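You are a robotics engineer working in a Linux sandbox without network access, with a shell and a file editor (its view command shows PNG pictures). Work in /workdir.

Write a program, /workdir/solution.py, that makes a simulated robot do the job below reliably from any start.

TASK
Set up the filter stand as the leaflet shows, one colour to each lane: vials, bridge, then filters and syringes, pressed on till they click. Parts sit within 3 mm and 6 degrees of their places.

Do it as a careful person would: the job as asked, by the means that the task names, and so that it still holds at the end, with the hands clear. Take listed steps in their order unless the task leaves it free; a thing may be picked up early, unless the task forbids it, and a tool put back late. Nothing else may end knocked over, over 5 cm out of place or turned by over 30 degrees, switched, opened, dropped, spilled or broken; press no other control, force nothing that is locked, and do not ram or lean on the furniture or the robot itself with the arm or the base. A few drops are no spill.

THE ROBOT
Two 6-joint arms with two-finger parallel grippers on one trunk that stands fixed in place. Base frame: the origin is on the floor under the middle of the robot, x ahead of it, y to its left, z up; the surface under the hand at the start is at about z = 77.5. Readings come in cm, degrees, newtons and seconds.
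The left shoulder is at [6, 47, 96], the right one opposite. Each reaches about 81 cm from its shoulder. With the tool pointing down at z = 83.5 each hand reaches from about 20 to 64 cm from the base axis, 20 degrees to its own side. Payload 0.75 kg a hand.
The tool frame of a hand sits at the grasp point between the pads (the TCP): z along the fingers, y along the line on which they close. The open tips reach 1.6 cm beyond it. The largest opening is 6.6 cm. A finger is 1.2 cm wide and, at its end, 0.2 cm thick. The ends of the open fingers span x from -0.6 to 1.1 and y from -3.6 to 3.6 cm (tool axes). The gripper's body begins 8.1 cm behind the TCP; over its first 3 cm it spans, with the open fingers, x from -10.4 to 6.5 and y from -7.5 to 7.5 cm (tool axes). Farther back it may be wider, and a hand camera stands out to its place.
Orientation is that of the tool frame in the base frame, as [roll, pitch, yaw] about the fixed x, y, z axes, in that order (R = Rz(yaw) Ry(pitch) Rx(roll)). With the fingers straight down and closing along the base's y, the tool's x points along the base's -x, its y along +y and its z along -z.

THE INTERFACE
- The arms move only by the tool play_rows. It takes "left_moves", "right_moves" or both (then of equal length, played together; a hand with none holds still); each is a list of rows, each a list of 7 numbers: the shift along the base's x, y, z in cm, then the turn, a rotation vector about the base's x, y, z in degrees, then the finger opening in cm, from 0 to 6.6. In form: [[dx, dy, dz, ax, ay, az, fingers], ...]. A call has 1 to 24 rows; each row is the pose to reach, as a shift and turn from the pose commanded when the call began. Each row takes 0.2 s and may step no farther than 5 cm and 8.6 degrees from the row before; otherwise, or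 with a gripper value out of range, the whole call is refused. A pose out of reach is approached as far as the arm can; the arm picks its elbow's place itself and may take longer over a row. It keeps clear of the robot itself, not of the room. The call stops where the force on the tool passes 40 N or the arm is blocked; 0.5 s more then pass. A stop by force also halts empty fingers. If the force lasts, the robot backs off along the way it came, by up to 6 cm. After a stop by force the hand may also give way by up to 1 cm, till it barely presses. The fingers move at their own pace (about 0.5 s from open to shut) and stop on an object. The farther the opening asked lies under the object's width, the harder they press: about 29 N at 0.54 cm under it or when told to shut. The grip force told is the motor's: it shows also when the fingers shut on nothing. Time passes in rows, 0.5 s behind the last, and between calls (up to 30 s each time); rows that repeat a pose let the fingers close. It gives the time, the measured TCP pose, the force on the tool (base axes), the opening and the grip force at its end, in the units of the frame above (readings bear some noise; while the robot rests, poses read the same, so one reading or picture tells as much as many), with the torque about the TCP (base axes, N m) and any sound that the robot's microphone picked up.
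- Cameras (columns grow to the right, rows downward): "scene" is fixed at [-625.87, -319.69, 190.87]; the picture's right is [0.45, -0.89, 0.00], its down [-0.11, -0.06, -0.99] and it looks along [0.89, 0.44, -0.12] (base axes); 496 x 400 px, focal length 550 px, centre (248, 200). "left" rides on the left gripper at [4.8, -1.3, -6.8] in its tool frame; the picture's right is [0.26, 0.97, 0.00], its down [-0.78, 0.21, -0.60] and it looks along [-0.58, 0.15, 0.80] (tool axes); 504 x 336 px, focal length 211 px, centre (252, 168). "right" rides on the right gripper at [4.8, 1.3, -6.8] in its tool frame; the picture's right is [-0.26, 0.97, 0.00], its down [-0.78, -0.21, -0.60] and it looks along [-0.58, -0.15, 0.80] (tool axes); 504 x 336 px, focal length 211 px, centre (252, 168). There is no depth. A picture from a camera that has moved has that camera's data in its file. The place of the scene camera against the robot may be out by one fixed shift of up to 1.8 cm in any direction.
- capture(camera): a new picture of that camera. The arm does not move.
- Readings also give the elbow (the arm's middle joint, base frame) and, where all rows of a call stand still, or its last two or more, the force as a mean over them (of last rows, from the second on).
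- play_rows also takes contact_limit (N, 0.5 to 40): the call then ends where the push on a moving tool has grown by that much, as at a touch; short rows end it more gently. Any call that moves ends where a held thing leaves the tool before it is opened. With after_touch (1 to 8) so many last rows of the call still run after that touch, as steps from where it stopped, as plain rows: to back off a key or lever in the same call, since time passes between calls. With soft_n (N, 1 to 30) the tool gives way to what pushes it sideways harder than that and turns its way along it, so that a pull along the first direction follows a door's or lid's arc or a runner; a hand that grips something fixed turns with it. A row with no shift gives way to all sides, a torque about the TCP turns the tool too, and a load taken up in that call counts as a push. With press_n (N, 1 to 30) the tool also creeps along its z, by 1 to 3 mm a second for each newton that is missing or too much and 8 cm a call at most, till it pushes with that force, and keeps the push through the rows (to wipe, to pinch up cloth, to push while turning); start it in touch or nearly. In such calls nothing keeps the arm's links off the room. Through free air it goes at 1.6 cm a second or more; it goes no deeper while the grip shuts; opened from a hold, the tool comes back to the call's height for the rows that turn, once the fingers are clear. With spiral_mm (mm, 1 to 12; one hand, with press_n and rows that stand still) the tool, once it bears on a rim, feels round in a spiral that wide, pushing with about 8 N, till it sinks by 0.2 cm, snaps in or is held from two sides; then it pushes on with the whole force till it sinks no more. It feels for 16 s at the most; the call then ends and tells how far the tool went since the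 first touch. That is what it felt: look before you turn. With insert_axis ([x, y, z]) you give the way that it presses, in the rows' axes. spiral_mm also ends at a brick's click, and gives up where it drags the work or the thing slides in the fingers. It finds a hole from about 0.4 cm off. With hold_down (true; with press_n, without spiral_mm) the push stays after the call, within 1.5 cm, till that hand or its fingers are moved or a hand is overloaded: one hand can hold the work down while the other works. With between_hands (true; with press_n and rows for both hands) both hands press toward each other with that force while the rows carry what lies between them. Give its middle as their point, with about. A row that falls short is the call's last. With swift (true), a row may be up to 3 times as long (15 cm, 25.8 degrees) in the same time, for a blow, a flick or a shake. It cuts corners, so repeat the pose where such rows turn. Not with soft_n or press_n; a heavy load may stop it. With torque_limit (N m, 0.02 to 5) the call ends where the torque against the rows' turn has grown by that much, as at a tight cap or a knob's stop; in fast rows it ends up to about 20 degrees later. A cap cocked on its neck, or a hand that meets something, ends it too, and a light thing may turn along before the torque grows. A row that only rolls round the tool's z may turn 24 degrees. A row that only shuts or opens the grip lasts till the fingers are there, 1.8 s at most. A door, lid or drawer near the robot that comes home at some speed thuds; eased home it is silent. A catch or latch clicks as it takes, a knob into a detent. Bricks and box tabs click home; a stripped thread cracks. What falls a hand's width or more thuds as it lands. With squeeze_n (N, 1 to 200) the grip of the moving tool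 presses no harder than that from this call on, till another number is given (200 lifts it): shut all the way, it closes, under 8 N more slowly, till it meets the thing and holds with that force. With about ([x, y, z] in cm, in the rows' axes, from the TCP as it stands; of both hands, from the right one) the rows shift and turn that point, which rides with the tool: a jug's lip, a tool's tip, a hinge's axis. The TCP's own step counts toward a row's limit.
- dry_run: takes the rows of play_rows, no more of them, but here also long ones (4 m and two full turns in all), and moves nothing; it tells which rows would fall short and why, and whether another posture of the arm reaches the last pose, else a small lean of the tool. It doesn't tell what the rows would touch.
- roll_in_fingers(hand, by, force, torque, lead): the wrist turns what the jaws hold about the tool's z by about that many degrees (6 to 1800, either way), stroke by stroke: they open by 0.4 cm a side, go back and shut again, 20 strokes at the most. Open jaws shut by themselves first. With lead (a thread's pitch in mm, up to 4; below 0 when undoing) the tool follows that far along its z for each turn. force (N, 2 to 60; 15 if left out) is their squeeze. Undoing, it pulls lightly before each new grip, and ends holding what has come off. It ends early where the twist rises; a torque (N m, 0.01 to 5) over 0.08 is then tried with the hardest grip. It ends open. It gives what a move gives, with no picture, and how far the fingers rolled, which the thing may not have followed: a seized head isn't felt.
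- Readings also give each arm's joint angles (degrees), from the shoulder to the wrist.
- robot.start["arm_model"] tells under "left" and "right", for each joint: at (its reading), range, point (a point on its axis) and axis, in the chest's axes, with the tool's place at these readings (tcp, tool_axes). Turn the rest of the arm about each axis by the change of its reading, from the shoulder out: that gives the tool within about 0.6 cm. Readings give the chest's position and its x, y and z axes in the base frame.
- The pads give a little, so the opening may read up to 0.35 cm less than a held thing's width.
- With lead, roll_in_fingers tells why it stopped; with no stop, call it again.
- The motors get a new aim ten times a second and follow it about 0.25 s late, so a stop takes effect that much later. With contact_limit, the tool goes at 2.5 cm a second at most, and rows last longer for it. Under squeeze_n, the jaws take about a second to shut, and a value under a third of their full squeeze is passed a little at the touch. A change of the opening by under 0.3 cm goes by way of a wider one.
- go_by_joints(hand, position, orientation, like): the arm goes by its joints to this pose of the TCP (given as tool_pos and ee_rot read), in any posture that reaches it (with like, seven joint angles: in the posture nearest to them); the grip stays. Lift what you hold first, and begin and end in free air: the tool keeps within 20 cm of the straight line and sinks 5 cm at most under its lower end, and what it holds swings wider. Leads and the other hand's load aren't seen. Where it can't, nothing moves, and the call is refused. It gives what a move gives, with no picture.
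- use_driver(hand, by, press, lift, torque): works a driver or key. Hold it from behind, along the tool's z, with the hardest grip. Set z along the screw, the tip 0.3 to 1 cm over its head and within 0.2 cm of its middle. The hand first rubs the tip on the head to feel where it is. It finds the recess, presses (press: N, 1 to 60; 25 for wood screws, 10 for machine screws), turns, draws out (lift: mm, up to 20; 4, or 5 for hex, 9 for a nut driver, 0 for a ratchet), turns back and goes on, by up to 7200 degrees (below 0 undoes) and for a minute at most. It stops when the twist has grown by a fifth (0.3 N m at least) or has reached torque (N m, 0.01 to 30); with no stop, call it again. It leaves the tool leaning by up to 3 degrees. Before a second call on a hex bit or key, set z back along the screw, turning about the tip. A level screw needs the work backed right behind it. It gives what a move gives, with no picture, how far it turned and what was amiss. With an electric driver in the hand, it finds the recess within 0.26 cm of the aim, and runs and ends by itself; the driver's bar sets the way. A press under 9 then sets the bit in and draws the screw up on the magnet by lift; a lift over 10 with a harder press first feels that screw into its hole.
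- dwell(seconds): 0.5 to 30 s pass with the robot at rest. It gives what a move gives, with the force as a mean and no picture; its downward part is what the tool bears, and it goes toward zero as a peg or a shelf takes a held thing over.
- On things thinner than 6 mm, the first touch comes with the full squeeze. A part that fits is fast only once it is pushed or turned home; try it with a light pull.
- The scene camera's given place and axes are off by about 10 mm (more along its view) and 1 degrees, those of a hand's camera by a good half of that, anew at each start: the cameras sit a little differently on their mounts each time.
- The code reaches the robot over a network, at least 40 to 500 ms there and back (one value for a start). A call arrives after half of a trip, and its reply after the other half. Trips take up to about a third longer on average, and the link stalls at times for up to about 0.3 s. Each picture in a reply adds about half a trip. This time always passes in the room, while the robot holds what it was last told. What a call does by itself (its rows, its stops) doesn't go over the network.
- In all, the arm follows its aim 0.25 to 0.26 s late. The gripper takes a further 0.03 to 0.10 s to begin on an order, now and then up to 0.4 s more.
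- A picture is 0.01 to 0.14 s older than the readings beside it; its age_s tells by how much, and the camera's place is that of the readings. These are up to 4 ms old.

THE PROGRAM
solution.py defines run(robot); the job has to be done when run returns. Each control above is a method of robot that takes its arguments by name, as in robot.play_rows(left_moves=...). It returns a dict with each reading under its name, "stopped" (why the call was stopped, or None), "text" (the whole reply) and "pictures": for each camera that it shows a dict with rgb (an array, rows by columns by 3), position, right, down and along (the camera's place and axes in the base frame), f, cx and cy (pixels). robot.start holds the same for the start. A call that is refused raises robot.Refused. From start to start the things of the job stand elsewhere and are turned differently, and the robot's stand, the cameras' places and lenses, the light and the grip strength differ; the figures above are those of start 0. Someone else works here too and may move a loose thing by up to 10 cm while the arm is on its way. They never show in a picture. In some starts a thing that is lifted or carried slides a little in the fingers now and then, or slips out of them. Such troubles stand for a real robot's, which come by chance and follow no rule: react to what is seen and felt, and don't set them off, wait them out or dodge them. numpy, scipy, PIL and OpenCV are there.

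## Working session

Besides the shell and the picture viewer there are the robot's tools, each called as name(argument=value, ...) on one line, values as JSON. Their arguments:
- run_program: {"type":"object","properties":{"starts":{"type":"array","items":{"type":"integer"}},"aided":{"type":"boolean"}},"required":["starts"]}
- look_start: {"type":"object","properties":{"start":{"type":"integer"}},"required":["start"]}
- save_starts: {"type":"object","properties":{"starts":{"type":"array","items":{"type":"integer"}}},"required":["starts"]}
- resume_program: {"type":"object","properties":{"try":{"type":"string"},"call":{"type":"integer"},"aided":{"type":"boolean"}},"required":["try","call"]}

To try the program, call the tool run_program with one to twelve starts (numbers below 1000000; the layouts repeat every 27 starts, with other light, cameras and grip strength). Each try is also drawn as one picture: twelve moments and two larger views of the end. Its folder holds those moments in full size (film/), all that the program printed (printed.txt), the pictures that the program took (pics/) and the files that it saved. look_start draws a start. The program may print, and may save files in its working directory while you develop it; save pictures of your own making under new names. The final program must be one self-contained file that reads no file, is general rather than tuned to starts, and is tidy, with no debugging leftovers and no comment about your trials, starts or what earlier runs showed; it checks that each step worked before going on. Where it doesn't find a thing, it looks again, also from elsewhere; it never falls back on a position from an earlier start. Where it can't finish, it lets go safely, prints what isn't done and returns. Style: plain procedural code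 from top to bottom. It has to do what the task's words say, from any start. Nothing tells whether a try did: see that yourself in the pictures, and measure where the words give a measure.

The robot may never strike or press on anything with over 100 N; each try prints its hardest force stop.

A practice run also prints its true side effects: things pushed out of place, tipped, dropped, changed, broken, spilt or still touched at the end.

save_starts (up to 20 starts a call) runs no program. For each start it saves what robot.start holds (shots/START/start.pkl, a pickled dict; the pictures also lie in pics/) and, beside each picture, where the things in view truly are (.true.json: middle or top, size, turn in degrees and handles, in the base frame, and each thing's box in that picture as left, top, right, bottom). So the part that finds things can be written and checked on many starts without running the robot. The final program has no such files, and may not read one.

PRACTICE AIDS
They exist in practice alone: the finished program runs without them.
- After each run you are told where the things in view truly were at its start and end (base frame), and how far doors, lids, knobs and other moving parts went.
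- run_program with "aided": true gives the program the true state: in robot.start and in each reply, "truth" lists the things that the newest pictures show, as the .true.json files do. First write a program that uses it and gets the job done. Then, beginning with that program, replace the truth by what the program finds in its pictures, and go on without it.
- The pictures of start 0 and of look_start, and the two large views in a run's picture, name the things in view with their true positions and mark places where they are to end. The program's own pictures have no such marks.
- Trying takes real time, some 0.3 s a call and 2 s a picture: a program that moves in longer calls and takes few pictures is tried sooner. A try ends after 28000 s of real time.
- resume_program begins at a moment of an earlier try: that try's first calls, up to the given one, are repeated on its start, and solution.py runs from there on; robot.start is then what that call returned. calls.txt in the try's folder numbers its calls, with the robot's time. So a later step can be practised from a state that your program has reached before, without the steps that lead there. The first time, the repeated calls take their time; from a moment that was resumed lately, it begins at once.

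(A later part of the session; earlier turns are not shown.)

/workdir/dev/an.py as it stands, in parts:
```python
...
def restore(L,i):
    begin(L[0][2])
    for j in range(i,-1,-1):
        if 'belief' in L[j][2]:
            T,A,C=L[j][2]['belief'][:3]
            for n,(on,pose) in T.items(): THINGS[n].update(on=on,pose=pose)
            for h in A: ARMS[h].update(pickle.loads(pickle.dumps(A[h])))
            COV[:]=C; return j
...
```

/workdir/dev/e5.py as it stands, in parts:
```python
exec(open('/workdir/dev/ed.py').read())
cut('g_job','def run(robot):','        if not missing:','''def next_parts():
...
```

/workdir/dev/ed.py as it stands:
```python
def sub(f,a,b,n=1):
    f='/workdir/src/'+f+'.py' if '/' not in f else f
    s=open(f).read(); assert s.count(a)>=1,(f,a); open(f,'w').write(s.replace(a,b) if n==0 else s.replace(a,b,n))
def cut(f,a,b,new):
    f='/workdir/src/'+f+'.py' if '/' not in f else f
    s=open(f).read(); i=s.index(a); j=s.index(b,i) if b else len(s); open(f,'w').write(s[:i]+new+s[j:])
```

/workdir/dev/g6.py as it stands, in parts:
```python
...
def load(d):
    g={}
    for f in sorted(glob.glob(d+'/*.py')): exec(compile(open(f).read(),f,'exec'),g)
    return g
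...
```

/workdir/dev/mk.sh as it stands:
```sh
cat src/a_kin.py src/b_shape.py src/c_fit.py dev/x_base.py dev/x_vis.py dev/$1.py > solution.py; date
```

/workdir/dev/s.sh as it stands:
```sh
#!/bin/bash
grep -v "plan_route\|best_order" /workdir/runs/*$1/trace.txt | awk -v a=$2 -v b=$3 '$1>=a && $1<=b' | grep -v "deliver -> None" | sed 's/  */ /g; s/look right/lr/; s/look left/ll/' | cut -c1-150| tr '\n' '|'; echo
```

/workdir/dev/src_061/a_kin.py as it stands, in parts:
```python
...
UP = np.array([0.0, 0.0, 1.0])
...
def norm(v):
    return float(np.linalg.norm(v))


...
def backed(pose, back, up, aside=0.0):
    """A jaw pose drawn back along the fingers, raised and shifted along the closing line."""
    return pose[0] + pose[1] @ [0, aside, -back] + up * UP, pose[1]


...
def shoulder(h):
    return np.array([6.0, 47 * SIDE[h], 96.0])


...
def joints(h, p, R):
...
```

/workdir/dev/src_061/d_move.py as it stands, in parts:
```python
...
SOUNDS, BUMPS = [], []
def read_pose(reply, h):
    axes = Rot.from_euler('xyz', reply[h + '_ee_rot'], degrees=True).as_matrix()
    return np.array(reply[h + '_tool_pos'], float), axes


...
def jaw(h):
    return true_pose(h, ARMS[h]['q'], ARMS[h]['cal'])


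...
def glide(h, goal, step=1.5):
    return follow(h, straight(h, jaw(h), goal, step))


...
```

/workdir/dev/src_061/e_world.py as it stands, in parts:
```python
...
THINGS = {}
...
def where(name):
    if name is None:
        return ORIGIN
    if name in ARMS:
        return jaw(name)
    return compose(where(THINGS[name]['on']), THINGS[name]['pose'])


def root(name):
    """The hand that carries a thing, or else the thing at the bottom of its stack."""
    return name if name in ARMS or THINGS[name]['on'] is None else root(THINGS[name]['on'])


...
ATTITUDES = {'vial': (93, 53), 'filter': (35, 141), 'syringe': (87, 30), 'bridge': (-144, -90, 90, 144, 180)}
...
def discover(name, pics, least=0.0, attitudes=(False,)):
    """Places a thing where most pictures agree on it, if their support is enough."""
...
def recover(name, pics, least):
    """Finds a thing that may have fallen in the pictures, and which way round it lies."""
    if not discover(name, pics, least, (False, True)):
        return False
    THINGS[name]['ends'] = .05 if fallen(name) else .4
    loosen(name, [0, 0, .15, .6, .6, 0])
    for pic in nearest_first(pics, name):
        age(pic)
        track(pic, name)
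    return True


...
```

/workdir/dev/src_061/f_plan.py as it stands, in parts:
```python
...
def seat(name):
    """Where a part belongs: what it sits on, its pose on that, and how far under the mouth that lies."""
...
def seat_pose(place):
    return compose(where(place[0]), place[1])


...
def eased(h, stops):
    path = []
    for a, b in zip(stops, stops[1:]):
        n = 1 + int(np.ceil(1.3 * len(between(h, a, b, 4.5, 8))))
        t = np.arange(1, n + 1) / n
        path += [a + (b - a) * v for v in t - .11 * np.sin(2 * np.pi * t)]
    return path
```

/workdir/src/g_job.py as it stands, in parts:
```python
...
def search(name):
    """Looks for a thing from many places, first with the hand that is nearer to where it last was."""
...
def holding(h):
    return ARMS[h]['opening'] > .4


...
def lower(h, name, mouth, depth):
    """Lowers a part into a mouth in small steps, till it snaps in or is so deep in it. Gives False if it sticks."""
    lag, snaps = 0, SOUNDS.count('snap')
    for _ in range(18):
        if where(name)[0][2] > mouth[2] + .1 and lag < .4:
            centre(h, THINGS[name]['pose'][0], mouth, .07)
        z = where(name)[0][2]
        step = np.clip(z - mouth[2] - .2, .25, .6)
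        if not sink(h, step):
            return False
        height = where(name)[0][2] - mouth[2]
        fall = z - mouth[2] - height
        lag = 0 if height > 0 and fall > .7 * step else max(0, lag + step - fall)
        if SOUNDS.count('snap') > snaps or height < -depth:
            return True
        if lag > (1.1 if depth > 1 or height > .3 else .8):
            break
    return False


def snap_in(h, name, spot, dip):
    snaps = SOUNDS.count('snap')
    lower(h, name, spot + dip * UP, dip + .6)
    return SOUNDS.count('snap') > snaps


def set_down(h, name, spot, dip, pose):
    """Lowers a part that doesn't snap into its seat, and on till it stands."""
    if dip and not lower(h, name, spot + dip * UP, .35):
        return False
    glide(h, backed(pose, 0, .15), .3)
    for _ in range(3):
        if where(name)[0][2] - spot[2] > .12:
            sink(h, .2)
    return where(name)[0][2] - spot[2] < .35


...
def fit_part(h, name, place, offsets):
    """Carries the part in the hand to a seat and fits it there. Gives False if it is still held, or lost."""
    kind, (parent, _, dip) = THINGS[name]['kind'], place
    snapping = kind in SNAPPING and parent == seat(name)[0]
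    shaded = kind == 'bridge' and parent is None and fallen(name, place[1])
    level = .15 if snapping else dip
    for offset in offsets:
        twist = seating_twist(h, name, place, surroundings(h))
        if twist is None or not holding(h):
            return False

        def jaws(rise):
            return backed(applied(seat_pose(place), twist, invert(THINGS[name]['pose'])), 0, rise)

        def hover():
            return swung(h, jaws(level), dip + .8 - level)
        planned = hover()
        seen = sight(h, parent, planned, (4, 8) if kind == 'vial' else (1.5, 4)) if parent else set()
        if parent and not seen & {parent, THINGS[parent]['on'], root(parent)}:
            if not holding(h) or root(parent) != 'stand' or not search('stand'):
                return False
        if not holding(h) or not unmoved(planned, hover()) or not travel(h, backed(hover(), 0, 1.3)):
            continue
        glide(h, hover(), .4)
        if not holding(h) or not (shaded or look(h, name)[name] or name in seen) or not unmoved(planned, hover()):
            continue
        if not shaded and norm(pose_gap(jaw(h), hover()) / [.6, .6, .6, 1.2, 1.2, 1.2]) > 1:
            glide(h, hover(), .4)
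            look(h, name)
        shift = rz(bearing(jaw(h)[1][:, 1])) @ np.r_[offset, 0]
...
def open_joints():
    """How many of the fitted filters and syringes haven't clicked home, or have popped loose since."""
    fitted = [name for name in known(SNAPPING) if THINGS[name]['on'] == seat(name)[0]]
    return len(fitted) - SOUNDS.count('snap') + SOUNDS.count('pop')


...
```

```bash
cd /workdir && cat > dev/p1.py <<'EOF'
exec(open('/workdir/dev/an.py').read())
import re
rows=[]
for d in sorted(glob.glob('/workdir/runs/05[05]_*')+glob.glob('/workdir/runs/06[012]_*')):
    if not os.path.exists(d+'/trace.txt'): continue
    T=open(d+'/trace.txt').read().split('\n'); L=pickle.load(open(d+'/log.pkl','rb'))
    a=None
    for line in T:
        m=re.match(r'\s*(\d+)\s+snap_in (left|right) (\w+ \w+) ([\d.]+)',line)
        if m: a,h,name=int(m[1]),m[2],m[3]
        m=re.match(r'\s*(\d+)\s+snap_in -> (\w+)',line)
        if m and a is not None:
            b=int(m[1]); ok=m[2]=='True'
            restore(L,a)
            if THINGS[seat(name)[0]]['pose'] is None: continue
            g=seat_pose(seat(name))[0]
            st=[(L[i][2]['state'].get(name), L[i]) for i in range(a+1,b+1) if L[i][0]=='play_rows']
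            if any(s[0] is None for s in st): continue
            z=[s[0][0][2]-g[2] for s in st]
            xy=st[-1][0][0][:2]-g[:2]
            q=joints(h,*read_pose(L[b][2],h))
            rows.append(dict(run=d.split('/')[-1],a=a,b=b,ok=ok,name=name,h=h,z=z,xy=xy,q=q,reach=norm((g-shoulder(h))[:2]),cmd=[np.array(s[1][1][h+'_moves'][-1][:3]) for s in st]))
            a=None
pickle.dump(rows,open('/workdir/dev/snaps.pkl','wb'))
for r in rows:
    if not r['ok'] and not ('328' in r['run'] and r['a']>320): print(r['run'],r['a'],r['h'],r['name'],'reach %.0f elbow %.0f'%(r['reach'],r['q'][2]),'xy',r['xy'],'z',np.array(r['z'][-7:]))
EOF
python3 dev/p1.py
```

```text
050_start275 298 right green syringe reach 58 elbow 68 xy [0.05 0.11] z [1.04 0.71 0.71 0.71 0.7  0.7  0.7 ]
050_start279 372 left yellow syringe reach 47 elbow 69 xy [-0.02 -0.29] z [1.14 0.75 0.7  0.69 0.68 0.67 0.64]
050_start279 427 left red syringe reach 45 elbow 79 xy [ 0.01 -0.27] z [0.81 0.67 0.65 0.65 0.64 0.63 0.63]
055_start288 308 left green syringe reach 44 elbow 77 xy [0.27 0.1 ] z [0.88 0.62 0.6  0.58 0.57 0.59 0.57]
055_start288 324 left green syringe reach 44 elbow 77 xy [0.1  0.07] z [0.79 0.7  0.64 0.62 0.6  0.59 0.58]
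055_start288 340 left green syringe reach 44 elbow 77 xy [0.02 0.16] z [0.79 0.77 0.61 0.61 0.6  0.57 0.56]
055_start288 455 left red syringe reach 39 elbow 92 xy [ 0.   -0.33] z [1.02 0.58 0.56 0.52 0.5  0.54 0.52]
055_start291 294 left green syringe reach 48 elbow 67 xy [-0.05 -0.18] z [0.98 0.69 0.67 0.65 0.63 0.62 0.61]
055_start291 309 left green syringe reach 48 elbow 67 xy [-0.02 -0.21] z [0.94 0.8  0.78 0.68 0.66 0.65 0.66]
055_start291 325 left green syringe reach 48 elbow 67 xy [ 0.13 -0.33] z [1.43 0.71 0.69 0.68 0.66 0.63 0.61]
055_start291 434 left red syringe reach 43 elbow 82 xy [ 0.04 -0.25] z [0.9  0.67 0.66 0.63 0.63 0.63 0.63]
055_start292 251 right red filter reach 68 elbow 51 xy [ 0.24 -0.02] z [1.38 0.77 0.77 0.75 0.75 0.74 0.76]
060_start296 450 left yellow syringe reach 64 elbow 51 xy [ 0.05 -0.16] z [0.87 0.71 0.71 0.71 0.7  0.69 0.68]
060_start296 469 left yellow syringe reach 64 elbow 52 xy [-0.   -0.12] z [0.92 0.69 0.68 0.69 0.67 0.66 0.65]
060_start296 488 left yellow syringe reach 64 elbow 51 xy [ 0.21 -0.08] z [0.93 0.76 0.71 0.7  0.7  0.7  0.69]
061_start312 374 right green syringe reach 69 elbow 54 xy [ 0.33 -0.03] z [1.22 0.75 0.76 0.74 0.74 0.77 0.76]
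062_start325 375 right red syringe reach 71 elbow 50 xy [ 0.22 -0.1 ] z [1.48 0.75 0.74 0.73 0.72 0.71 0.72]
062_start328 300 right green filter reach 73 elbow 41 xy [0.08 0.01] z [1.21 0.58 0.23 0.15 0.14 0.13 0.13]
062_start376 353 right blue syringe reach 79 elbow 31 xy [0.13 0.05] z [1.45 0.7  0.7  0.7  0.69 0.67 0.65]
062_start376 412 right blue syringe reach 79 elbow 31 xy [-0.01  0.1 ] z [1.1  0.66 0.76 0.64 0.64 0.66 0.65]
```

```bash
cd /workdir && cat > dev/p2.py <<'EOF'
import pickle,numpy as np
np.set_printoptions(precision=2,suppress=True,linewidth=200)
R=[r for r in pickle.load(open('/workdir/dev/snaps.pkl','rb')) if r['ok']]
for kind in ('filter','syringe'):
    print(kind)
    for lo,hi in ((0,50),(50,60),(60,68),(68,73),(73,90)):
        n=[sum(z<.33 for z in r['z']) for r in R if kind in r['name'] and lo<=r['reach']<hi]
        print(' reach',lo,hi,len(n),np.bincount(n) if n else '')
for r in R:
    if sum(z<.33 for z in r['z'])>=4: print(r['run'],r['b'],r['name'],'%.0f %.0f'%(r['reach'],r['q'][2]),np.array(r['z'][-7:]))
EOF
python3 dev/p2.py; for r in runs/05[05]_* runs/06[012]_*; do grep -H "pop" $r/trace.txt | cut -c1-90; done | wc -l;  for r in runs/05[05]_* runs/06[012]_*; do grep -c "pop" $r/trace.txt; done | tr '\n' ' '
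```

```text
filter
 reach 0 50 41 [ 0  4 13 21  3]
 reach 50 60 46 [ 0  1 15 26  4]
 reach 60 68 72 [ 0  4 14 37 14  3]
 reach 68 73 41 [ 0  0  8 16 12  5]
 reach 73 90 11 [0 1 4 3 2 1]
syringe
 reach 0 50 41 [ 0  4 14 20  3]
 reach 50 60 45 [ 0  2  5 29  7  2]
 reach 60 68 68 [ 0  1 17 23 23  3  1]
 reach 68 73 42 [ 0  0  6 14 15  5  2]
 reach 73 90 12 [0 1 1 6 1 3]
050_start270 305 blue syringe 67 64 [ 1.04  0.75  0.55  0.19  0.05  0.04 -0.02]
050_start270 333 green syringe 63 71 [ 1.2   0.73  0.51  0.22  0.1   0.07 -0.05]
050_start270 362 yellow syringe 60 86 [ 0.84  0.53  0.22  0.13  0.04  0.02 -0.06]
050_start272 219 blue filter 69 44 [1.01 0.96 0.31 0.28 0.13 0.13 0.02]
050_start272 249 green filter 71 47 [0.99 0.7  0.61 0.18 0.13 0.13 0.04]
050_start272 303 yellow filter 72 47 [0.98 0.58 0.4  0.27 0.13 0.12 0.03]
050_start272 333 green syringe 70 53 [ 1.44  0.6   0.57  0.11  0.1   0.1  -0.02]
050_start272 371 blue syringe 69 58 [ 0.95  0.64  0.36  0.07  0.05  0.07 -0.04]
050_start272 434 red syringe 74 46 [0.84 0.7  0.15 0.17 0.1  0.09 0.  ]
050_start274 230 yellow filter 70 51 [0.89 0.56 0.55 0.29 0.15 0.14 0.05]
050_start274 321 blue syringe 76 39 [0.64 0.62 0.15 0.15 0.13 0.12 0.04]
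050_start275 225 yellow filter 62 59 [0.97 0.66 0.52 0.26 0.13 0.11 0.02]
050_start275 251 green filter 58 76 [1.05 0.78 0.32 0.13 0.1  0.02]
050_start275 277 red filter 67 58 [0.99 0.45 0.44 0.16 0.13 0.11 0.05]
050_start275 403 yellow syringe 62 55 [0.85 0.62 0.24 0.09 0.09 0.05]
050_start275 453 red syringe 67 45 [0.69 0.5  0.13 0.12 0.1  0.05]
050_start276 224 green filter 60 71 [0.87 0.59 0.2  0.18 0.15 0.06]
050_start276 339 blue syringe 77 33 [ 0.91  0.6   0.6   0.19  0.12  0.1  -0.01]
050_start277 216 yellow filter 71 49 [0.84 0.81 0.64 0.22 0.22 0.21 0.13]
050_start277 389 yellow syringe 70 47 [1.09 0.94 0.33 0.22 0.22 0.21 0.11]
050_start277 416 red syringe 70 48 [1.06 0.73 0.66 0.24 0.22 0.22 0.14]
050_start280 191 blue filter 48 105 [ 0.61  0.56  0.29  0.1   0.1  -0.03]
050_start280 217 red filter 42 119 [ 1.42  0.83  0.58  0.28  0.19  0.1  -0.03]
050_start280 296 green syringe 45 72 [ 1.38  1.48  0.75  0.3   0.06  0.04 -0.08]
050_start281 328 green syringe 65 72 [0.97 0.63 0.44 0.22 0.15 0.13 0.03]
050_start281 389 red syringe 59 86 [1.12 0.86 0.57 0.3  0.17 0.15 0.06]
050_start281 420 blue syringe 69 42 [0.56 0.55 0.21 0.13 0.12 0.11 0.02]
055_start283 301 blue filter 71 43 [0.68 0.66 0.56 0.27 0.2  0.13 0.03]
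055_start284 199 blue filter 65 65 [0.81 0.79 0.55 0.2  0.14 0.14 0.04]
055_start284 287 yellow filter 70 44 [0.81 0.82 0.31 0.29 0.15 0.13 0.08]
055_start285 247 yellow filter 65 63 [1.12 0.78 0.53 0.23 0.18 0.13 0.02]
055_start285 373 green syringe 70 54 [ 0.79  0.62  0.53  0.08  0.07  0.06 -0.02]
055_start285 435 red syringe 61 79 [ 1.    0.91  0.63  0.11  0.1   0.08 -0.01]
055_start286 195 red filter 63 57 [1.49 1.05 0.62 0.29 0.12 0.1  0.02]
055_start286 389 green syringe 68 46 [ 0.8   0.29  0.25  0.09  0.08  0.08 -0.04]
055_start289 326 green syringe 64 74 [1.05 0.58 0.58 0.21 0.18 0.12 0.01]
055_start289 371 blue syringe 67 46 [ 1.14  0.58  0.52  0.08  0.07  0.06 -0.03]
055_start289 398 yellow syringe 61 81 [1.08 0.64 0.63 0.27 0.13 0.1  0.  ]
055_start290 400 red syringe 62 45 [ 1.    0.57  0.38  0.21  0.08  0.06 -0.01]
055_start291 274 yellow filter 46 81 [0.97 0.9  0.84 0.28 0.2  0.13 0.03]
055_start291 387 blue syringe 51 65 [1.45 0.86 0.52 0.25 0.13 0.11 0.02]
055_start292 201 blue filter 61 66 [1.35 1.09 0.65 0.32 0.29 0.13 0.02]
055_start292 278 red filter 68 51 [1.87 1.57 0.56 0.23 0.21 0.16 0.08]
055_start292 337 green syringe 63 79 [0.92 0.76 0.61 0.23 0.22 0.17 0.07]
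055_start292 443 red syringe 68 54 [0.66 0.65 0.62 0.15 0.14 0.11 0.07]
055_start293 194 green filter 60 70 [1.53 0.78 0.64 0.19 0.12 0.1  0.  ]
055_start293 407 red syringe 68 48 [ 0.83  0.7   0.16  0.06  0.03 -0.06]
060_start296 292 yellow filter 64 57 [1.04 0.87 0.74 0.33 0.18 0.17 0.06]
060_start296 316 green syringe 59 85 [1.   0.55 0.28 0.17 0.15 0.06]
060_start298 379 yellow syringe 68 65 [0.64 0.39 0.3  0.14 0.12 0.12 0.02]
060_start298 430 green syringe 64 58 [0.93 0.49 0.24 0.2  0.1  0.1  0.01]
060_start299 223 green filter 71 48 [0.75 0.61 0.17 0.12 0.11 0.11 0.02]
060_start299 250 red filter 75 49 [ 0.74  0.59  0.46  0.3   0.06 -0.02 -0.06]
060_start299 365 yellow syringe 72 43 [ 0.93  0.51  0.53  0.18  0.1   0.07 -0.01]
060_start301 245 blue filter 76 33 [0.75 0.62 0.53 0.28 0.16 0.13 0.03]
060_start301 340 green syringe 73 47 [ 0.66  0.65  0.22  0.19  0.11  0.12 -0.  ]
060_start303 240 blue filter 61 80 [ 0.69  0.58  0.53  0.17  0.1   0.09 -0.01]
060_start303 347 blue syringe 77 33 [ 0.97  0.6   0.24  0.29  0.2   0.07 -0.02]
060_start303 455 red syringe 59 56 [ 0.67  0.63  0.45  0.14  0.05  0.04 -0.08]
060_start304 227 yellow filter 70 50 [0.94 0.53 0.49 0.16 0.15 0.14 0.04]
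060_start304 423 red syringe 70 47 [1.13 0.75 0.65 0.23 0.12 0.1  0.04]
060_start305 389 yellow syringe 60 49 [1.28 0.69 0.68 0.29 0.22 0.12 0.  ]
060_start306 355 blue syringe 52 64 [ 1.01  0.79  0.75  0.21  0.1   0.06 -0.04]
061_start308 326 green syringe 65 72 [1.08 0.84 0.59 0.27 0.17 0.17 0.08]
061_start308 424 blue syringe 69 41 [1.13 0.63 0.62 0.31 0.19 0.17 0.07]
061_start309 226 green filter 69 46 [0.77 0.78 0.32 0.29 0.25 0.1  0.  ]
061_start309 282 yellow filter 72 39 [1.24 0.61 0.52 0.27 0.14 0.12 0.04]
061_start309 414 red syringe 62 81 [ 0.8   0.75  0.26  0.15  0.13 -0.01]
061_start310 209 red filter 62 61 [0.86 0.8  0.56 0.24 0.15 0.13 0.05]
061_start310 240 yellow filter 65 64 [0.92 0.66 0.3  0.28 0.15 0.14 0.06]
061_start310 389 blue syringe 71 44 [0.83 0.32 0.28 0.16 0.15 0.07]
061_start310 417 green syringe 68 52 [0.62 0.63 0.48 0.12 0.12 0.11 0.02]
061_start311 306 red filter 73 46 [0.84 0.49 0.15 0.14 0.15 0.12 0.01]
061_start311 332 yellow filter 70 49 [ 0.67  0.56  0.24  0.1   0.09 -0.02]
061_start311 393 blue syringe 65 72 [ 0.66  0.23  0.08  0.08  0.08  0.07 -0.03]
061_start311 419 yellow syringe 70 50 [ 1.3   0.58  0.52  0.29  0.09  0.08 -0.02]
061_start312 412 green syringe 69 54 [1.06 0.6  0.23 0.17 0.15 0.13 0.06]
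061_start312 460 yellow syringe 65 69 [0.77 0.79 0.54 0.31 0.2  0.17 0.06]
061_start313 209 red filter 63 57 [1.09 1.01 0.92 0.32 0.17 0.15 0.07]
061_start313 267 green filter 68 46 [1.53 0.7  0.53 0.31 0.24 0.12 0.04]
061_start313 294 blue filter 71 45 [1.1  0.6  0.38 0.16 0.15 0.15 0.07]
061_start313 346 red syringe 63 72 [1.01 0.97 0.7  0.22 0.15 0.12 0.01]
061_start313 372 blue syringe 71 53 [ 1.    0.64  0.6   0.11  0.1   0.09 -0.  ]
061_start313 398 green syringe 68 46 [0.97 0.38 0.33 0.13 0.11 0.09 0.  ]
061_start314 296 green syringe 49 65 [ 0.77  0.42  0.22  0.14  0.03 -0.05]
061_start314 366 yellow syringe 51 66 [ 1.42  0.76  0.26  0.14  0.05  0.04 -0.08]
061_start315 359 blue syringe 48 68 [1.17 0.66 0.26 0.15 0.12 0.05]
061_start316 285 blue filter 67 53 [0.76 0.67 0.65 0.33 0.23 0.12 0.04]
061_start316 375 yellow syringe 61 81 [ 0.67  0.63  0.51  0.13  0.09  0.08 -0.01]
061_start317 380 yellow syringe 57 51 [0.97 0.75 0.56 0.15 0.14 0.12 0.05]
061_start319 272 red filter 68 51 [0.64 0.62 0.19 0.19 0.19 0.16 0.07]
061_start319 306 yellow filter 65 59 [0.79 0.61 0.18 0.17 0.17 0.14 0.08]
061_start319 423 yellow syringe 65 54 [0.93 0.64 0.34 0.14 0.13 0.12 0.05]
061_start319 448 red syringe 68 54 [0.55 0.26 0.25 0.15 0.14 0.13 0.03]
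062_start320 437 red syringe 68 41 [1.22 0.59 0.37 0.21 0.17 0.16 0.06]
062_start323 261 yellow filter 64 57 [1.45 0.78 0.52 0.3  0.27 0.12 0.  ]
062_start323 291 green syringe 59 85 [ 0.78  0.76  0.55  0.22  0.07  0.02 -0.09]
062_start323 372 red syringe 69 51 [ 0.96  0.54  0.49  0.12  0.02  0.   -0.09]
062_start324 323 blue syringe 67 61 [ 1.07  0.41  0.25  0.19  0.11  0.1  -0.02]
062_start325 261 blue filter 61 65 [0.96 0.65 0.62 0.27 0.2  0.15 0.08]
062_start325 320 yellow filter 68 53 [1.02 0.97 0.54 0.29 0.19 0.19 0.09]
062_start325 356 red filter 71 48 [0.8  0.79 0.67 0.24 0.17 0.16 0.07]
062_start325 404 red syringe 71 50 [0.88 0.42 0.42 0.16 0.16 0.16 0.05]
062_start325 491 green syringe 64 52 [0.95 0.83 0.6  0.17 0.16 0.15 0.05]
062_start328 244 yellow filter 70 51 [1.28 1.   0.25 0.26 0.16 0.15 0.06]
062_start329 251 green filter 58 76 [1.08 0.69 0.51 0.3  0.25 0.13 0.04]
062_start329 379 yellow syringe 62 52 [ 0.75  0.62  0.5   0.12  0.11  0.1  -0.01]
062_start329 446 red syringe 67 43 [ 0.91  0.88  0.45  0.06  0.05  0.04 -0.05]
062_start376 525 red syringe 72 52 [1.31 0.77 0.27 0.21 0.14 0.13 0.02]
46
0 0 1 0 0 2 1 0 0 3 1 0 1 0 2 0 2 1 0 1 2 1 0 2 0 1 0 1 0 1 0 0 2 1 0 2 0 0 0 1 0 3 1 0 0 1 1 1 3 2 0 2 1 2 0 
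```

```bash
cd /workdir && python3 dev/an.py 062_start323 390-401; dev/s.sh 062_start323 518 700; dev/s.sh 062_start376 335 520
```

```text
390 l 5 dq [0. 0. 0. 0. 0. 0.] F [-19. 5. -0.] op 1.51 | est [-0.18 0.12 2.69] tilt 1.1 
391 l 5 dq [-0. 0.71 1.01 0.26 -1.18 -1.49] F [3. 0. 4.] op 1.51 | est [0.03 0.17 1.4 ] tilt 1.2 
392 capture
393 l 3 dq [0.12 0.16 -1.3 0.01 0.43 0.27] F [-14. 4. -2.] op 1.51 | est [0.19 -0.07 2.05] tilt 2.0 
394 l 3 dq [0.03 -0.15 0.58 0.11 -0.16 -0.15] F [-0. 1. 2.] op 1.51 | est [0.07 -0.08 1.89] tilt 1.7 
395 l 4 dq [0.03 1.35 -0.2 0.11 0.03 0.13] F [-18. 4. 0.] op 1.51 | est [-0.03 -0.12 0.58] tilt 0.5 
396 l 3 dq [-0.01 0.13 -0.16 -0.01 0.1 -0.07] F [-14. 3. -0.] op 1.51 | est [-0.01 -0.13 0.54] tilt 0.5 
397 l 3 dq [-0.07 0.09 0.05 0.04 0.02 -0.06] F [-10. 2. 2.] op 1.54 | est [-0.01 -0.06 0.43] tilt 0.4 
398 l 3 dq [-0.04 0.4 -0.18 -0.04 0.06 -0.1 ] F [-8. 2. 2.] op 1.54 | est [0.02 -0.02 0.1 ] tilt 0.3 
399 l 3 dq [-0.05 -0.07 0.74 0.73 -0.63 -0.31] F [11. -2. 7.] op 1.54 | est [0.06 -0.09 -0.07] tilt 0.4 snap
400 l 4 dq [0. 0.01 0.61 -0.53 0.08 0.28] F [15. -2. 0.] op 3.22 | est [-0.21 0.1 -0.6 ] tilt 0.8 pop, pop
401 l 5 dq [-3.26 -4.25 3.88 -0.59 2.91 -1.15] F [15. -3. -2.] op 3.22 
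518 ll yellow filter -> b rf yf gf rs ys|529 press_again -> None|529 press_again green filter|530 ll stand -> b rf yf gf bf rs ys gs bs fb sb|532 ll green filter -> b rv rf yf gf bf ys gs fb sb|534 ll green filter -> b rv yv rf yf gf bf gs sb|543 press_again -> None|543 press_again blue filter|546 ll stand -> b rv rf yf gf bf rs gs bs|548 ll blue filter -> b rv yv rf yf gf bf gs bs|550 ll blue filter -> b rv yv gv rf yf gf bf gs bs|559 press_again -> None|559 press_again red syringe -> None|559 press_again yellow syringe|561 ll stand -> rs ys gs bs|563 ll yellow syringe -> rf yf rs ys gs bs sb|565 ll yellow syringe -> rf ys gs sb|574 press_again -> None|574 press_again green syringe|575 ll stand -> rs ys gs bs|577 ll green syringe -> b rf yf rs ys gs bs fb sb|579 ll green syringe -> rf yf rs ys gs bs sb|584 !! play_rows None snap |586 press_again -> None|
335 !! play_rows None snap |335 lower -> True|335 snap_in -> True|337 fit_part -> True|337 ll blue filter -> s b rv yv gv bv gf bf sb|338 deliver blue syringe|339 plan right blue syringe at [ 61.05 -16.55 78.3 ] tilt 79 az 4|339 take right blue syringe|341 lr blue syringe -> rs ys gs bs|343 lr blue syringe -> rs ys gs bs sb!|345 lr blue syringe -> rs ys gs bs|348 take -> True|348 fit_part right blue syringe|349 lr stand -> b gf bf bs|352 lr blue syringe -> bs|353 snap_in right blue syringe 0.67|353 lower right blue syringe 1.27 -> False|368 snap_in -> False|369 fit_part -> False|369 put_away right blue syringe|369 fit_part right blue syringe|370 lr syringe block -> rf rs ys bs sb|373 lr blue syringe -> rs ys gs bs|374 set_down right blue syringe 3.0|374 lower right blue syringe 0.35 -> True|390 set_down -> True|391 put blue syringe [ 61.03 -16.61 78.3 ] was [ 61.07 -16.58 78.34]|392 fit_part -> True|392 put_away -> None|392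 lr blue syringe -> rs ys gs bs sb|393 deliver blue syringe|393 plan right blue syringe at [ 61.05 -16.6 78.29] tilt 79 az 9|393 take right blue syringe|394 lr blue syringe -> rs ys gs bs|396 lr blue syringe -> rs ys gs bs sb|398 lr blue syringe -> rs ys gs bs|405 take -> True|405 fit_part right blue syringe|406 lr stand -> b gf bf bs|409 lr blue syringe -> bs|411 lr blue syringe -> bs|412 snap_in right blue syringe 0.67|412 lower right blue syringe 1.27 -> False|419 snap_in -> False|420 fit_part -> False|420 put_away right blue syringe|420 fit_part right blue syringe|421 lr syringe block -> rs ys gs bs sb|424 lr blue syringe -> rs ys gs bs|425 set_down right blue syringe 3.0|425 lower right blue syringe 0.35 -> True|432 set_down -> True|433 put blue syringe [ 60.99 -16.65 78.3 ] was [ 61.1 -16.7 78.43]|434 fit_part -> True|434 put_away -> None|434 lr blue syringe -> rs ys gs bs sb!|435 deliver green syringe|435 plan right green syringe at [ 59.65 -11.6 78.29] tilt 68 az -12|435 take right green syringe|436 lr green syringe -> rs ys gs bs sb|438 lr green syringe -> rs ys gs bs sb|440 lr green syringe -> rs ys gs bs sb|445 take -> True|445 fit_part right green syringe|447 lr stand -> b yf gf bf gs|450 lr green syringe -> gs|451 snap_in right green syringe 0.67|451 lower right green syringe 1.27|463 !! play_rows None snap |463 lower -> True|463 snap_in -> True|465 fit_part -> True|465 lr green syringe -> yf gf bf gs|466 deliver yellow syringe|466 plan right yellow syringe at [ 62.35 -21.59 78.29] tilt 59 az 4|466 take right yellow syringe|468 lr yellow syringe -> rs ys bs|470 lr yellow syringe -> rs ys bs sb|472 lr yellow syringe -> ys bs sb|476 take -> True|476 fit_part right yellow syringe|478 lr stand -> b rf yf gf bf ys gs|481 lr yellow syringe -> bf ys gs|482 snap_in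 right yellow syringe 0.67|482 lower right yellow syringe 1.27|491 !! play_rows None snap |491 lower -> True|491 snap_in -> True|493 fit_part -> True|493 lr yellow syringe -> rf yf gf bf ys gs|494 deliver red syringe|494 plan right red syringe at [ 63.72 -26.59 78.29] tilt 59 az -4|494 take right red syringe|496 lr red syringe -> rs|498 lr red syringe -> rs sb|500 lr red syringe -> rs sb|507 take -> True|507 fit_part right red syringe|509 lr stand -> b rf yf gf bf rs gs|512 lr red syringe -> yf gf bf rs ys gs|513 snap_in right red syringe 0.67|513 lower right red syringe 1.27|
```

```bash
cd /workdir && for r in runs/05[05]_* runs/06[012]_*; do grep -B3 "pop" $r/trace.txt | sed 's/  */ /g; s/!! play_rows None//' | cut -c1-44 | tr '\n' '|' | sed "s/--|/\n/g" | sed "s/^/${r##*start} /"; [ -n "$(grep pop $r/trace.txt)" ] && echo; done
```

```text
272 333  snap |333 lower -> True|333 snap_in -> True|334  pop |
275 316 look right green syringe -> b! rf yf gs|317 snap_in right green syringe 0.67|317 lower right green syringe 1.27|324  snap, pop |
275 359 look right blue syringe -> b rv rf yf gf|360 snap_in right blue syringe 0.67|360 lower right blue syringe 1.27|368  snap, pop |
276 327 look right blue syringe -> rf yf bs|328 snap_in right blue syringe 0.67|328 lower right blue syringe 1.27|339  snap, pop |
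279 302 look left green syringe -> b rf yf gs|303 snap_in left green syringe 0.67|303 lower left green syringe 1.27|310  snap, pop |
279 385 look left yellow syringe -> b gf bf rs y|386 snap_in left yellow syringe 0.67|386 lower left yellow syringe 1.27|394  snap, pop |
279 441 look left red syringe -> b yf gf bf rs s|442 snap_in left red syringe 0.67|442 lower left red syringe 1.27|450  snap, pop |
280 393 look left red syringe -> b yf gf bf rs s|394 snap_in left red syringe 0.67|394 lower left red syringe 1.27|400  snap, pop |
283 319 look right red syringe -> rs gs bs sb|320 snap_in right red syringe 0.67|320 lower right red syringe 1.27|330  snap, pop |
285 323 look right blue syringe -> bs|324 snap_in right blue syringe 0.67|324 lower right blue syringe 1.27|331  snap, pop |
285 435  snap |435 lower -> True|435 snap_in -> True|436  pop |
288 356 look left green syringe -> b rf yf gf gs|357 snap_in left green syringe 0.67|357 lower left green syringe 1.27|365  snap, pop |
288 392 look left blue syringe -> s b rv rf yf g|393 snap_in left blue syringe 0.67|393 lower left blue syringe 1.27|400  snap, pop |
289 318 look right green syringe -> gf bf gs|319 snap_in right green syringe 0.67|319 lower right green syringe 1.27|326  snap, pop |
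291 339 look left green syringe -> bf rs ys gs b|340 snap_in left green syringe 0.67|340 lower left green syringe 1.27|348  snap, pop |
292 337  snap |337 lower -> True|337 snap_in -> True|338  pop |
292 443  snap |443 lower -> True|443 snap_in -> True|444  pop |
293 355 look right yellow syringe -> gf bf ys gs|356 snap_in right yellow syringe 0.67|356 lower right yellow syringe 1.27|365  snap, pop |
296 309 look left green syringe -> s b rf yf gf |310 snap_in left green syringe 0.67|310 lower left green syringe 1.27|316  snap, pop |
296 515  snap |515 lower -> True|515 snap_in -> True|516  pop |
298 430  snap |430 lower -> True|430 snap_in -> True|431  pop |
300 325 look left blue syringe -> s b gf bs|326 snap_in left blue syringe 0.67|326 lower left blue syringe 1.27|336  snap, pop |
302 306  snap |306 lower -> True|306 snap_in -> True|307  pop |
305 312 look right green syringe -> rf yf gf bf |313 snap_in right green syringe 0.67|313 lower right green syringe 1.27|320  snap, pop |
305 407 look right red syringe -> yf gf rs ys gs|408 snap_in right red syringe 0.67|408 lower right red syringe 1.27|420  snap, pop |
306 300 look left green syringe -> rf yf gs|301 snap_in left green syringe 0.67|301 lower left green syringe 1.27|309  snap, pop |
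308 365 look right red syringe -> s b gv bv rf y|366 snap_in right red syringe 0.67|366 lower right red syringe 1.27|381  snap, pop |
308 413 look right blue syringe -> gs bs|414 snap_in right blue syringe 0.67|414 lower right blue syringe 1.27|424  snap, pop |
312 396 look right green syringe -> bf gs|397 snap_in right green syringe 0.67|397 lower right green syringe 1.27|412  snap, pop |
314 289 look left green syringe -> gf bf gs|290 snap_in left green syringe 0.67|290 lower left green syringe 1.27|296  snap, pop |
314 358 look left yellow syringe -> b gf bf ys|359 snap_in left yellow syringe 0.67|359 lower left yellow syringe 1.27|366  snap, pop |
314 427 look left red syringe -> b bv rf yf gf b|428 snap_in left red syringe 0.67|428 lower left red syringe 1.27|436  snap, pop |
315 306 look left green syringe -> b rf yf gs|307 snap_in left green syringe 0.67|307 lower left green syringe 1.27|317  snap, pop |
319 321 look right green syringe -> b rf yf gs|322 snap_in right green syringe 0.67|322 lower right green syringe 1.27|344  snap, pop |
320 315 look right green syringe -> rf yf gs|316 snap_in right green syringe 0.67|316 lower right green syringe 1.27|331  snap, pop |
321 414 look left yellow syringe -> b bv yf gf b|415 snap_in left yellow syringe 0.67|415 lower left yellow syringe 1.27|427  snap, pop |
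323 399  snap |399 lower -> True|399 snap_in -> True|400  pop, pop |
323 403 look left stand -> b rf yf gf rs ys gs b|405 look left yellow filter -> b rf yf gf bf|407 look left yellow filter -> b rf yf gf rs|412  pop |
323 433 look left stand -> rs ys gs bs|435 look left yellow syringe -> rf yf rs ys |437 look left yellow syringe -> rf rs ys gs |440  pop |
324 309 look left blue syringe -> bs|310 snap_in left blue syringe 0.67|310 lower left blue syringe 1.27|323  snap, pop |
324 352 look left green syringe -> gf bf gs|353 snap_in left green syringe 0.67|353 lower left green syringe 1.27|367  snap, pop |
327 327 look left blue syringe -> s b gf bf bs|328 snap_in left blue syringe 0.67|328 lower left blue syringe 1.27|334  snap, pop |
327 400  snap |400 lower -> True|400 snap_in -> True|401  pop |
328 316  snap |317 look right stand -> b! yf! gf bf!|319 look right stand -> s b! gv bv yf! gf!|321  pop |
329 299 look right green syringe -> b rf yf gs|300 snap_in right green syringe 0.67|300 lower right green syringe 1.27|309  snap, pop |
329 368 look right yellow syringe -> gf bf ys gs|369 snap_in right yellow syringe 0.67|369 lower right yellow syringe 1.27|379  snap, pop |
```

```bash
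cd /workdir && dev/s.sh 062_start376 525 700; echo; dev/s.sh 062_start329 398 450; cat dev/ed.py; cat mk.sh
```

```text
525 !! play_rows None snap |525 lower -> True|525 snap_in -> True|527 fit_part -> True|527 lr red syringe -> b rf yf gf bf rs ys gs|528 deliver blue syringe|528 plan right blue syringe at [ 61.06 -16.68 78.3 ] tilt 45 az 154|528 take right blue syringe|530 lr blue syringe -> bs sb|532 lr blue syringe -> bs sb|534 lr blue syringe -> bs sb|538 take -> True|538 fit_part right blue syringe|542 lr blue syringe -> rv bs|544 lr blue syringe -> rv bs|545 set_down right blue syringe 0.0 -> True|548 put blue syringe [49.69 -7.5 78.35] was [49.7 -7.42 78.31]|549 fit_part -> True|549 lr blue syringe -> s rv bs fb sb|550 deliver blue syringe|551 plan left blue syringe at [49.7 -7.32 78.29] tilt 36 az 149|551 take left blue syringe|553 ll blue syringe -> s rv yv bs fb|555 ll blue syringe -> bs fb|557 ll blue syringe -> bs|562 take -> True|562 fit_part left blue syringe|565 ll stand -> s b rv yv rf yf gf bf gs bs|568 ll blue syringe -> s b rv rf yf gf bf bs fb sb|569 snap_in left blue syringe 0.67|569 lower left blue syringe 1.27|577 !! play_rows None snap |577 lower -> True|577 snap_in -> True|579 fit_part -> True|579 ll blue syringe -> s b rv yv rf yf gf bf gs bs sb|

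398 lr red syringe -> rs|400 lr red syringe -> rs sb|402 lr red syringe -> rs sb|407 take -> True|407 fit_part right red syringe -> False|407 put_away right red syringe|407 fit_part right red syringe|408 lr syringe block -> rs sb|411 lr red syringe -> rs|412 set_down right red syringe 3.0|412 lower right red syringe 0.35 -> True|421 set_down -> True|422 put red syringe [ 52.47 -45.84 78.3 ] was [ 52.44 -45.82 78.35]|423 fit_part -> True|423 put_away -> None|423 lr red syringe -> rs sb|424 deliver red syringe|424 plan right red syringe at [ 52.44 -45.81 78.37] tilt 68 az -38|424 take right red syringe|425 lr red syringe -> rs|427 lr red syringe -> rs sb|429 lr red syringe -> rs sb|433 take -> True|433 fit_part right red syringe|435 lr stand -> b rf yf gf bf rs gs bs sb|438 lr red syringe -> rs ys gs|439 snap_in right red syringe 0.67|439 lower right red syringe 1.27|446 !! play_rows None snap |446 lower -> True|446 snap_in -> True|448 fit_part -> True|448 lr red syringe -> yf gf rs ys gs bs|

def sub(f,a,b,n=1):
    f='/workdir/src/'+f+'.py' if '/' not in f else f
    s=open(f).read(); assert s.count(a)>=1,(f,a); open(f,'w').write(s.replace(a,b) if n==0 else s.replace(a,b,n))
def cut(f,a,b,new):
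    f='/workdir/src/'+f+'.py' if '/' not in f else f
    s=open(f).read(); i=s.index(a); j=s.index(b,i) if b else len(s); open(f,'w').write(s[:i]+new+s[j:])
#!/bin/sh
cd /workdir; cat src/*.py > solution.py; [ "$1" = final ] || cat dev/tail.py >> solution.py; python3 -c "compile(open('solution.py').read(),'s','exec')"
```

```bash
cd /workdir && cp -r src dev/src_062 && python3 - <<'EOF'
exec(open('/workdir/dev/ed.py').read())
sub('e_world', """    if not discover(name, pics, least, (False, True)):
""", """    if not discover(name, pics, least, (False, True) if THINGS[name]['kind'] in ATTITUDES else (False,)):
""")
sub('g_job', """    for _ in range(18):
        if where(name)[0][2] > mouth[2] + .1 and lag < .4:""", """    for _ in range(22):
        if where(name)[0][2] > mouth[2] + .1 and lag < .4:""")
sub('g_job', """        if lag > (1.1 if depth > 1 or height > .3 else .8):
""", """        if lag > (2.0 if height < -.35 else 1.1 if depth > 1 or height > .3 else .8):
""")
cut('g_job', "def snap_in(", "def set_down(", '''def snap_in(h, name, spot, dip):
    """Presses a part on and tells whether it has clicked home. The click may come late, as the push is eased."""
    snaps = SOUNDS.count('snap')
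    lower(h, name, spot + dip * UP, dip + .6)
    pressed, inside = jaw(h), where(name)[0][2] < spot[2] + .45
    for rise in (.1, .4, .9) if inside else ():
        if SOUNDS.count('snap') == snaps:
            glide(h, backed(pressed, 0, rise), .3)
    clicked = inside and SOUNDS.count('snap') > snaps
    if clicked and jaw(h)[0][2] > pressed[0][2] + .1:
        glide(h, pressed, .3)
    return clicked


''')
sub('g_job', """    level = .15 if snapping else dip
    for offset in offsets:""", """    level, searches = .15 if snapping else dip, 0
    for offset in offsets:""")
sub('g_job', """            if not holding(h) or root(parent) != 'stand' or not search('stand'):
                return False
""", """            searches += 1
            if not holding(h) or root(parent) != 'stand' or searches > 2 or not search('stand'):
                return False
""")
EOF
grep -n "searches" -B3 -A6 src/g_job.py | sed -n 1,60p
```

```text
284-    kind, (parent, _, dip) = THINGS[name]['kind'], place
285-    snapping = kind in SNAPPING and parent == seat(name)[0]
286-    shaded = kind == 'bridge' and parent is None and fallen(name, place[1])
287:    level, searches = .15 if snapping else dip, 0
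288-    for offset in offsets:
289-        twist = seating_twist(h, name, place, surroundings(h))
290-        if twist is None or not holding(h):
291-            return False
292-
293-        def jaws(rise):
--
298-        planned = hover()
299-        seen = sight(h, parent, planned, (4, 8) if kind == 'vial' else (1.5, 4)) if parent else set()
300-        if parent and not seen & {parent, THINGS[parent]['on'], root(parent)}:
301:            searches += 1
302:            if not holding(h) or root(parent) != 'stand' or searches > 2 or not search('stand'):
303-                return False
304-        if not holding(h) or not unmoved(planned, hover()) or not travel(h, backed(hover(), 0, 1.3)):
305-            continue
306-        glide(h, hover(), .4)
307-        if not holding(h) or not (shaded or look(h, name)[name] or name in seen) or not unmoved(planned, hover()):
308-            continue
```

```bash
cd /workdir && python3 - <<'EOF'
exec(open('/workdir/dev/ed.py').read())
cut('g_job', "def snap_in(", "def set_down(", '''def snap_in(h, name, spot, dip):
    """Presses a part on and tells whether it has clicked home. The click may come late, as the push is eased."""
    snaps, others_open = SOUNDS.count('snap'), open_joints() > 0
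    lower(h, name, spot + dip * UP, dip + .6)
    if others_open and where(name)[0][2] > spot[2] + .45:
        return False
    pressed = jaw(h)
    for rise in (.1, .5, 1):
        if SOUNDS.count('snap') == snaps:
            glide(h, backed(pressed, 0, rise), .3)
    clicked = SOUNDS.count('snap') > snaps
    if clicked and jaw(h)[0][2] > pressed[0][2] + .1:
        glide(h, pressed, .3)
    return clicked


''')
EOF
cat dev/rs.sh; cat dev/x19.py dev/x20.py dev/x21.py | head -80; ls dev
```

```text
#!/bin/bash
# rs.sh TAG CALL [lost names]
cd /workdir
(cat src/*.py dev/res.py; cat <<P
_begin = begin
def _resumed():
    global begin
    begin = _begin
    L = pickle.load(open('/workdir/runs/$1/log.pkl', 'rb')); LOG[0] = L[0]; j = min(i for i in range(len(L)) if 'belief' in L[i][2])
    resume(ROBOT['it'], '$1', j); map_table([picture(k['camera'], r['pictures'][k['camera']]) for n, k, r in L[:j + 1] if n == 'capture']); bare = BARE.copy()
    resume(ROBOT['it'], '$1', $2); BARE[:] = bare
    for n in [$3]: THINGS[n].update(on=None, pose=None)
    for h in ARMS:
        ARMS[h].update(command=ARMS[h]['q'].copy(), exact=False, grip=min(6.6, max(4, ARMS[h]["opening"]))); synchronise(h); set_grip(h, ARMS[h]['grip'])
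    SOUNDS[:] = ['snap'] * len([n for n in known(SNAPPING) if THINGS[n]['on'] == seat(n)[0]])
    if ${4:-0}:
        for n in PARTS[4:]: FAILURES.extend([(n, None, None)] * 9)
    $5
survey = _resumed
begin = lambda start: None
P
cat dev/tail.py) > solution.py


# ---- dev only: lets chosen parts go in mid-carry
DROP = {}
_travel0 = travel
def travel(h, pose):
    if 'rng' not in DROP and 'stand' in known():
        rng = DROP['rng'] = np.random.default_rng(int(abs(where('stand')[0][0]) * 1000))
        DROP['names'] = [COLOURS[rng.integers(4)] + ' ' + kind for kind in DROP_KINDS if kind != 'bridge'] + ['bridge'] * ('bridge' in DROP_KINDS)
    name = carried(h)
    if name in DROP.get('names', []):
        DROP['names'].remove(name)
        stops = find_way(h, aim(h, *pose, ARMS[h]['cal']))
        if stops:
            path = eased(h, stops); n = max(1, int(len(path) * DROP['rng'].uniform(.05, .9)))
            follow(h, path[:n]); say('DROP', name, where(name)[0])
            ARMS[h]['grip'] = ARMS[h]['opening'] + 1.0; inch(h, np.zeros(6), 4); set_grip(h, 0)
            ARMS[h].update(command=ARMS[h]['q'].copy(), lead=np.zeros(6), exact=False)
            return False
    return _travel0(h, pose)


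# ---- dev only: stops after the bridge
_deliver0 = deliver
def deliver(name):
    _deliver0(name)
    if not unfinished('bridge'): FAILURES.extend([('stand', None, None)] * 9)

# ---- dev only: lets the bridge go over the stand
DROP = {}
_travel0 = travel
def travel(h, pose):
    if 'rng' not in DROP and 'stand' in known():
        DROP['rng'] = np.random.default_rng(int(abs(where('stand')[0][0]) * 1000) + SEED); DROP['left'] = 1
    if carried(h) == 'bridge' and DROP['left']:
        end = compose(pose, THINGS['bridge']['pose'])
        gap = pose_gap(seat_pose(seat('bridge')), end)
        if norm(gap[:2]) < 1.5 and gap[2] < 5.8 and norm(gap[3:]) < 10:
            DROP['left'] -= 1; rng = DROP['rng']
            size = rng.choice([0, .3, .6, 1.2, 2.5])
            off = np.r_[rng.normal(size=2) * size, rng.uniform(-.8, 1.5)]
            _travel0(h, (pose[0] + off, rz(rng.normal() * 2 * size) @ pose[1]))
            say('DROP', size, pose_gap(seat_pose(seat('bridge')), where('bridge')))
            ARMS[h]['grip'] = ARMS[h]['opening'] + 1.0; inch(h, np.zeros(6), 4); set_grip(h, 0)
            ARMS[h].update(command=ARMS[h]['q'].copy(), lead=np.zeros(6), exact=False)
            return False
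    return _travel0(h, pose)
a2.py
a3.py
a4.py
an.py
b1.py
b2.py
b3.py
b4.py
b5.py
b6.py
ba.py
base.py
beliefs.py
body_run.py
c1.pkl
c1.py
c2.py
c3.py
c4.py
c5.py
c6.py
c7.py
c8.py
c9.py
d1.py
d10.py
d11.py
d12.py
d13.py
d14.py
d15.py
d16.py
d2.py
d3.py
d4.py
d5.py
d6.py
d7.py
d8.py
d9.py
dims.pkl
dims.py
e1.py
e2.py
e3.py
e4.py
e5.py
e6.py
ed.py
f1.py
f2.py
f3.py
f4.py
f5.py
f6.py
fake.py
falls.pkl
ffit.pkl
ffit.py
ffit0.pkl
g1.py
g2.py
g3.py
g4.py
g5.py
g6.py
h1.py
h2.py
h3.py
h4.py
hue.py
kfit.py
kin.py
lay.pkl
lay2.py
layouts.py
lib.py
logs.py
m1.py
m2.py
mk.sh
mon.pkl
mont.py
nm.sh
ov.py
p1.py
p2.py
p3.py
p4.py
p5.py
p6.py
p7.py
p8.py
p9.py
par.sh
q1.py
q10.py
q11.py
q12.py
q2.py
q3.py
q4.py
q5.py
q6.out
q6.py
q7.py
q8.py
q9.py
r1.py
r2.py
r3.py
r4.py
r5.py
r6.py
r7.py
r8.py
res.py
rs.sh
s.sh
s1.py
show.py
snaps.pkl
src_025
src_036
src_037
src_039
src_042
src_044
src_047
src_050
src_054
src_055
src_061
src_062
stiff.py
t.sh
t1.py
t10.py
t11.py
t12.py
t2.py
t3.py
t4.py
t5.py
t6.py
t7.py
t8.py
t9.py
tail.py
v_base.py
wrap.py
x1.py
x10.py
x11.py
x12.py
x13.py
x14.py
x15.py
x16.py
x17.py
x18.py
x19.py
x2.py
x20.py
x21.py
x3.py
x4.py
x5.py
x6.py
x7.py
x8.py
x9.py
x_base.py
x_vis.py
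z1.py
z2.py
z3.py
```

```bash
cd /workdir && ./mk.sh && head -30 dev/fake.py
```

```text
exec(open('/workdir/dev/lib.py').read())
LAY=pickle.load(open('/workdir/dev/lay.pkl','rb'))
START=pickle.load(open('/workdir/shots/0/start.pkl','rb'))
class Fake:
    class Refused(Exception): pass
    def __init__(s):
        s.start=START; s.cmd={h:joints(h,*read_pose(START,h)) for h in ARMS}; s.q={h:v.copy() for h,v in s.cmd.items()}; s.op={h:6.6 for h in ARMS}; s.t=0; s.calls=0; s.pics=0; s.trace=[]; s.snapped=set()
    def reply(s,heard=None):
        r=dict(stopped=None,text='',heard=heard)
        for h in ARMS:
            p,R=chain(h,s.q[h])[:2]; r[h+'_tool_pos']=p; r[h+'_ee_rot']=Rot.from_matrix(R).as_euler('xyz',degrees=True); r[h+'_opening']=s.op[h]
        return r
    def go(s,h,q):
        s.cmd[h]=q; sag,band=friction(h,q); s.q[h]=np.clip(s.q[h],q+sag-band,q+sag+band); s.trace.append((h,s.q[h].copy()))
    def go_by_joints(s,hand,position,orientation,like):
        s.go(hand,joints(hand,np.array(position),Rot.from_euler('xyz',orientation,degrees=True).as_matrix())); s.t+=1; return s.reply()
    def play_rows(s,**kw):
        heard=None; s.calls+=1
        for h in ARMS:
            rows=kw.get(h+'_moves')
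            if rows:
                p,R=chain(h,s.cmd[h])[:2]; last=np.zeros(7); s.t+=.5+.2*len(rows)+.3
                for r in rows:
                    r=np.array(r); assert norm(r[:3]-last[:3])<=5 and norm(unturn(turn(r[3:6])@turn(last[3:6]).T))<=8.6,(r,last); last=r
                    s.go(h,joints(h,p+r[:3],turn(r[3:6])@R))
                P=chain(h,s.q[h])[0]; s.op[h]=r[6]
                near=[n for n in known() if THINGS[n]['kind'] in GRIPS]
                n=carried(h) or min(near,key=lambda n:norm(placed(CLOUDS[THINGS[n]['kind']],where(n))-P).min() if 0 else np.linalg.norm(placed(CLOUDS[THINGS[n]['kind']],where(n))-P,axis=1).min())
                if r[6]==0: s.op[h]=GRIPS[THINGS[n]['kind']]['width']
                if carried(h) and THINGS[n]['kind'] in('filter','syringe') and THINGS[seat(n)[0]]['on']:
```

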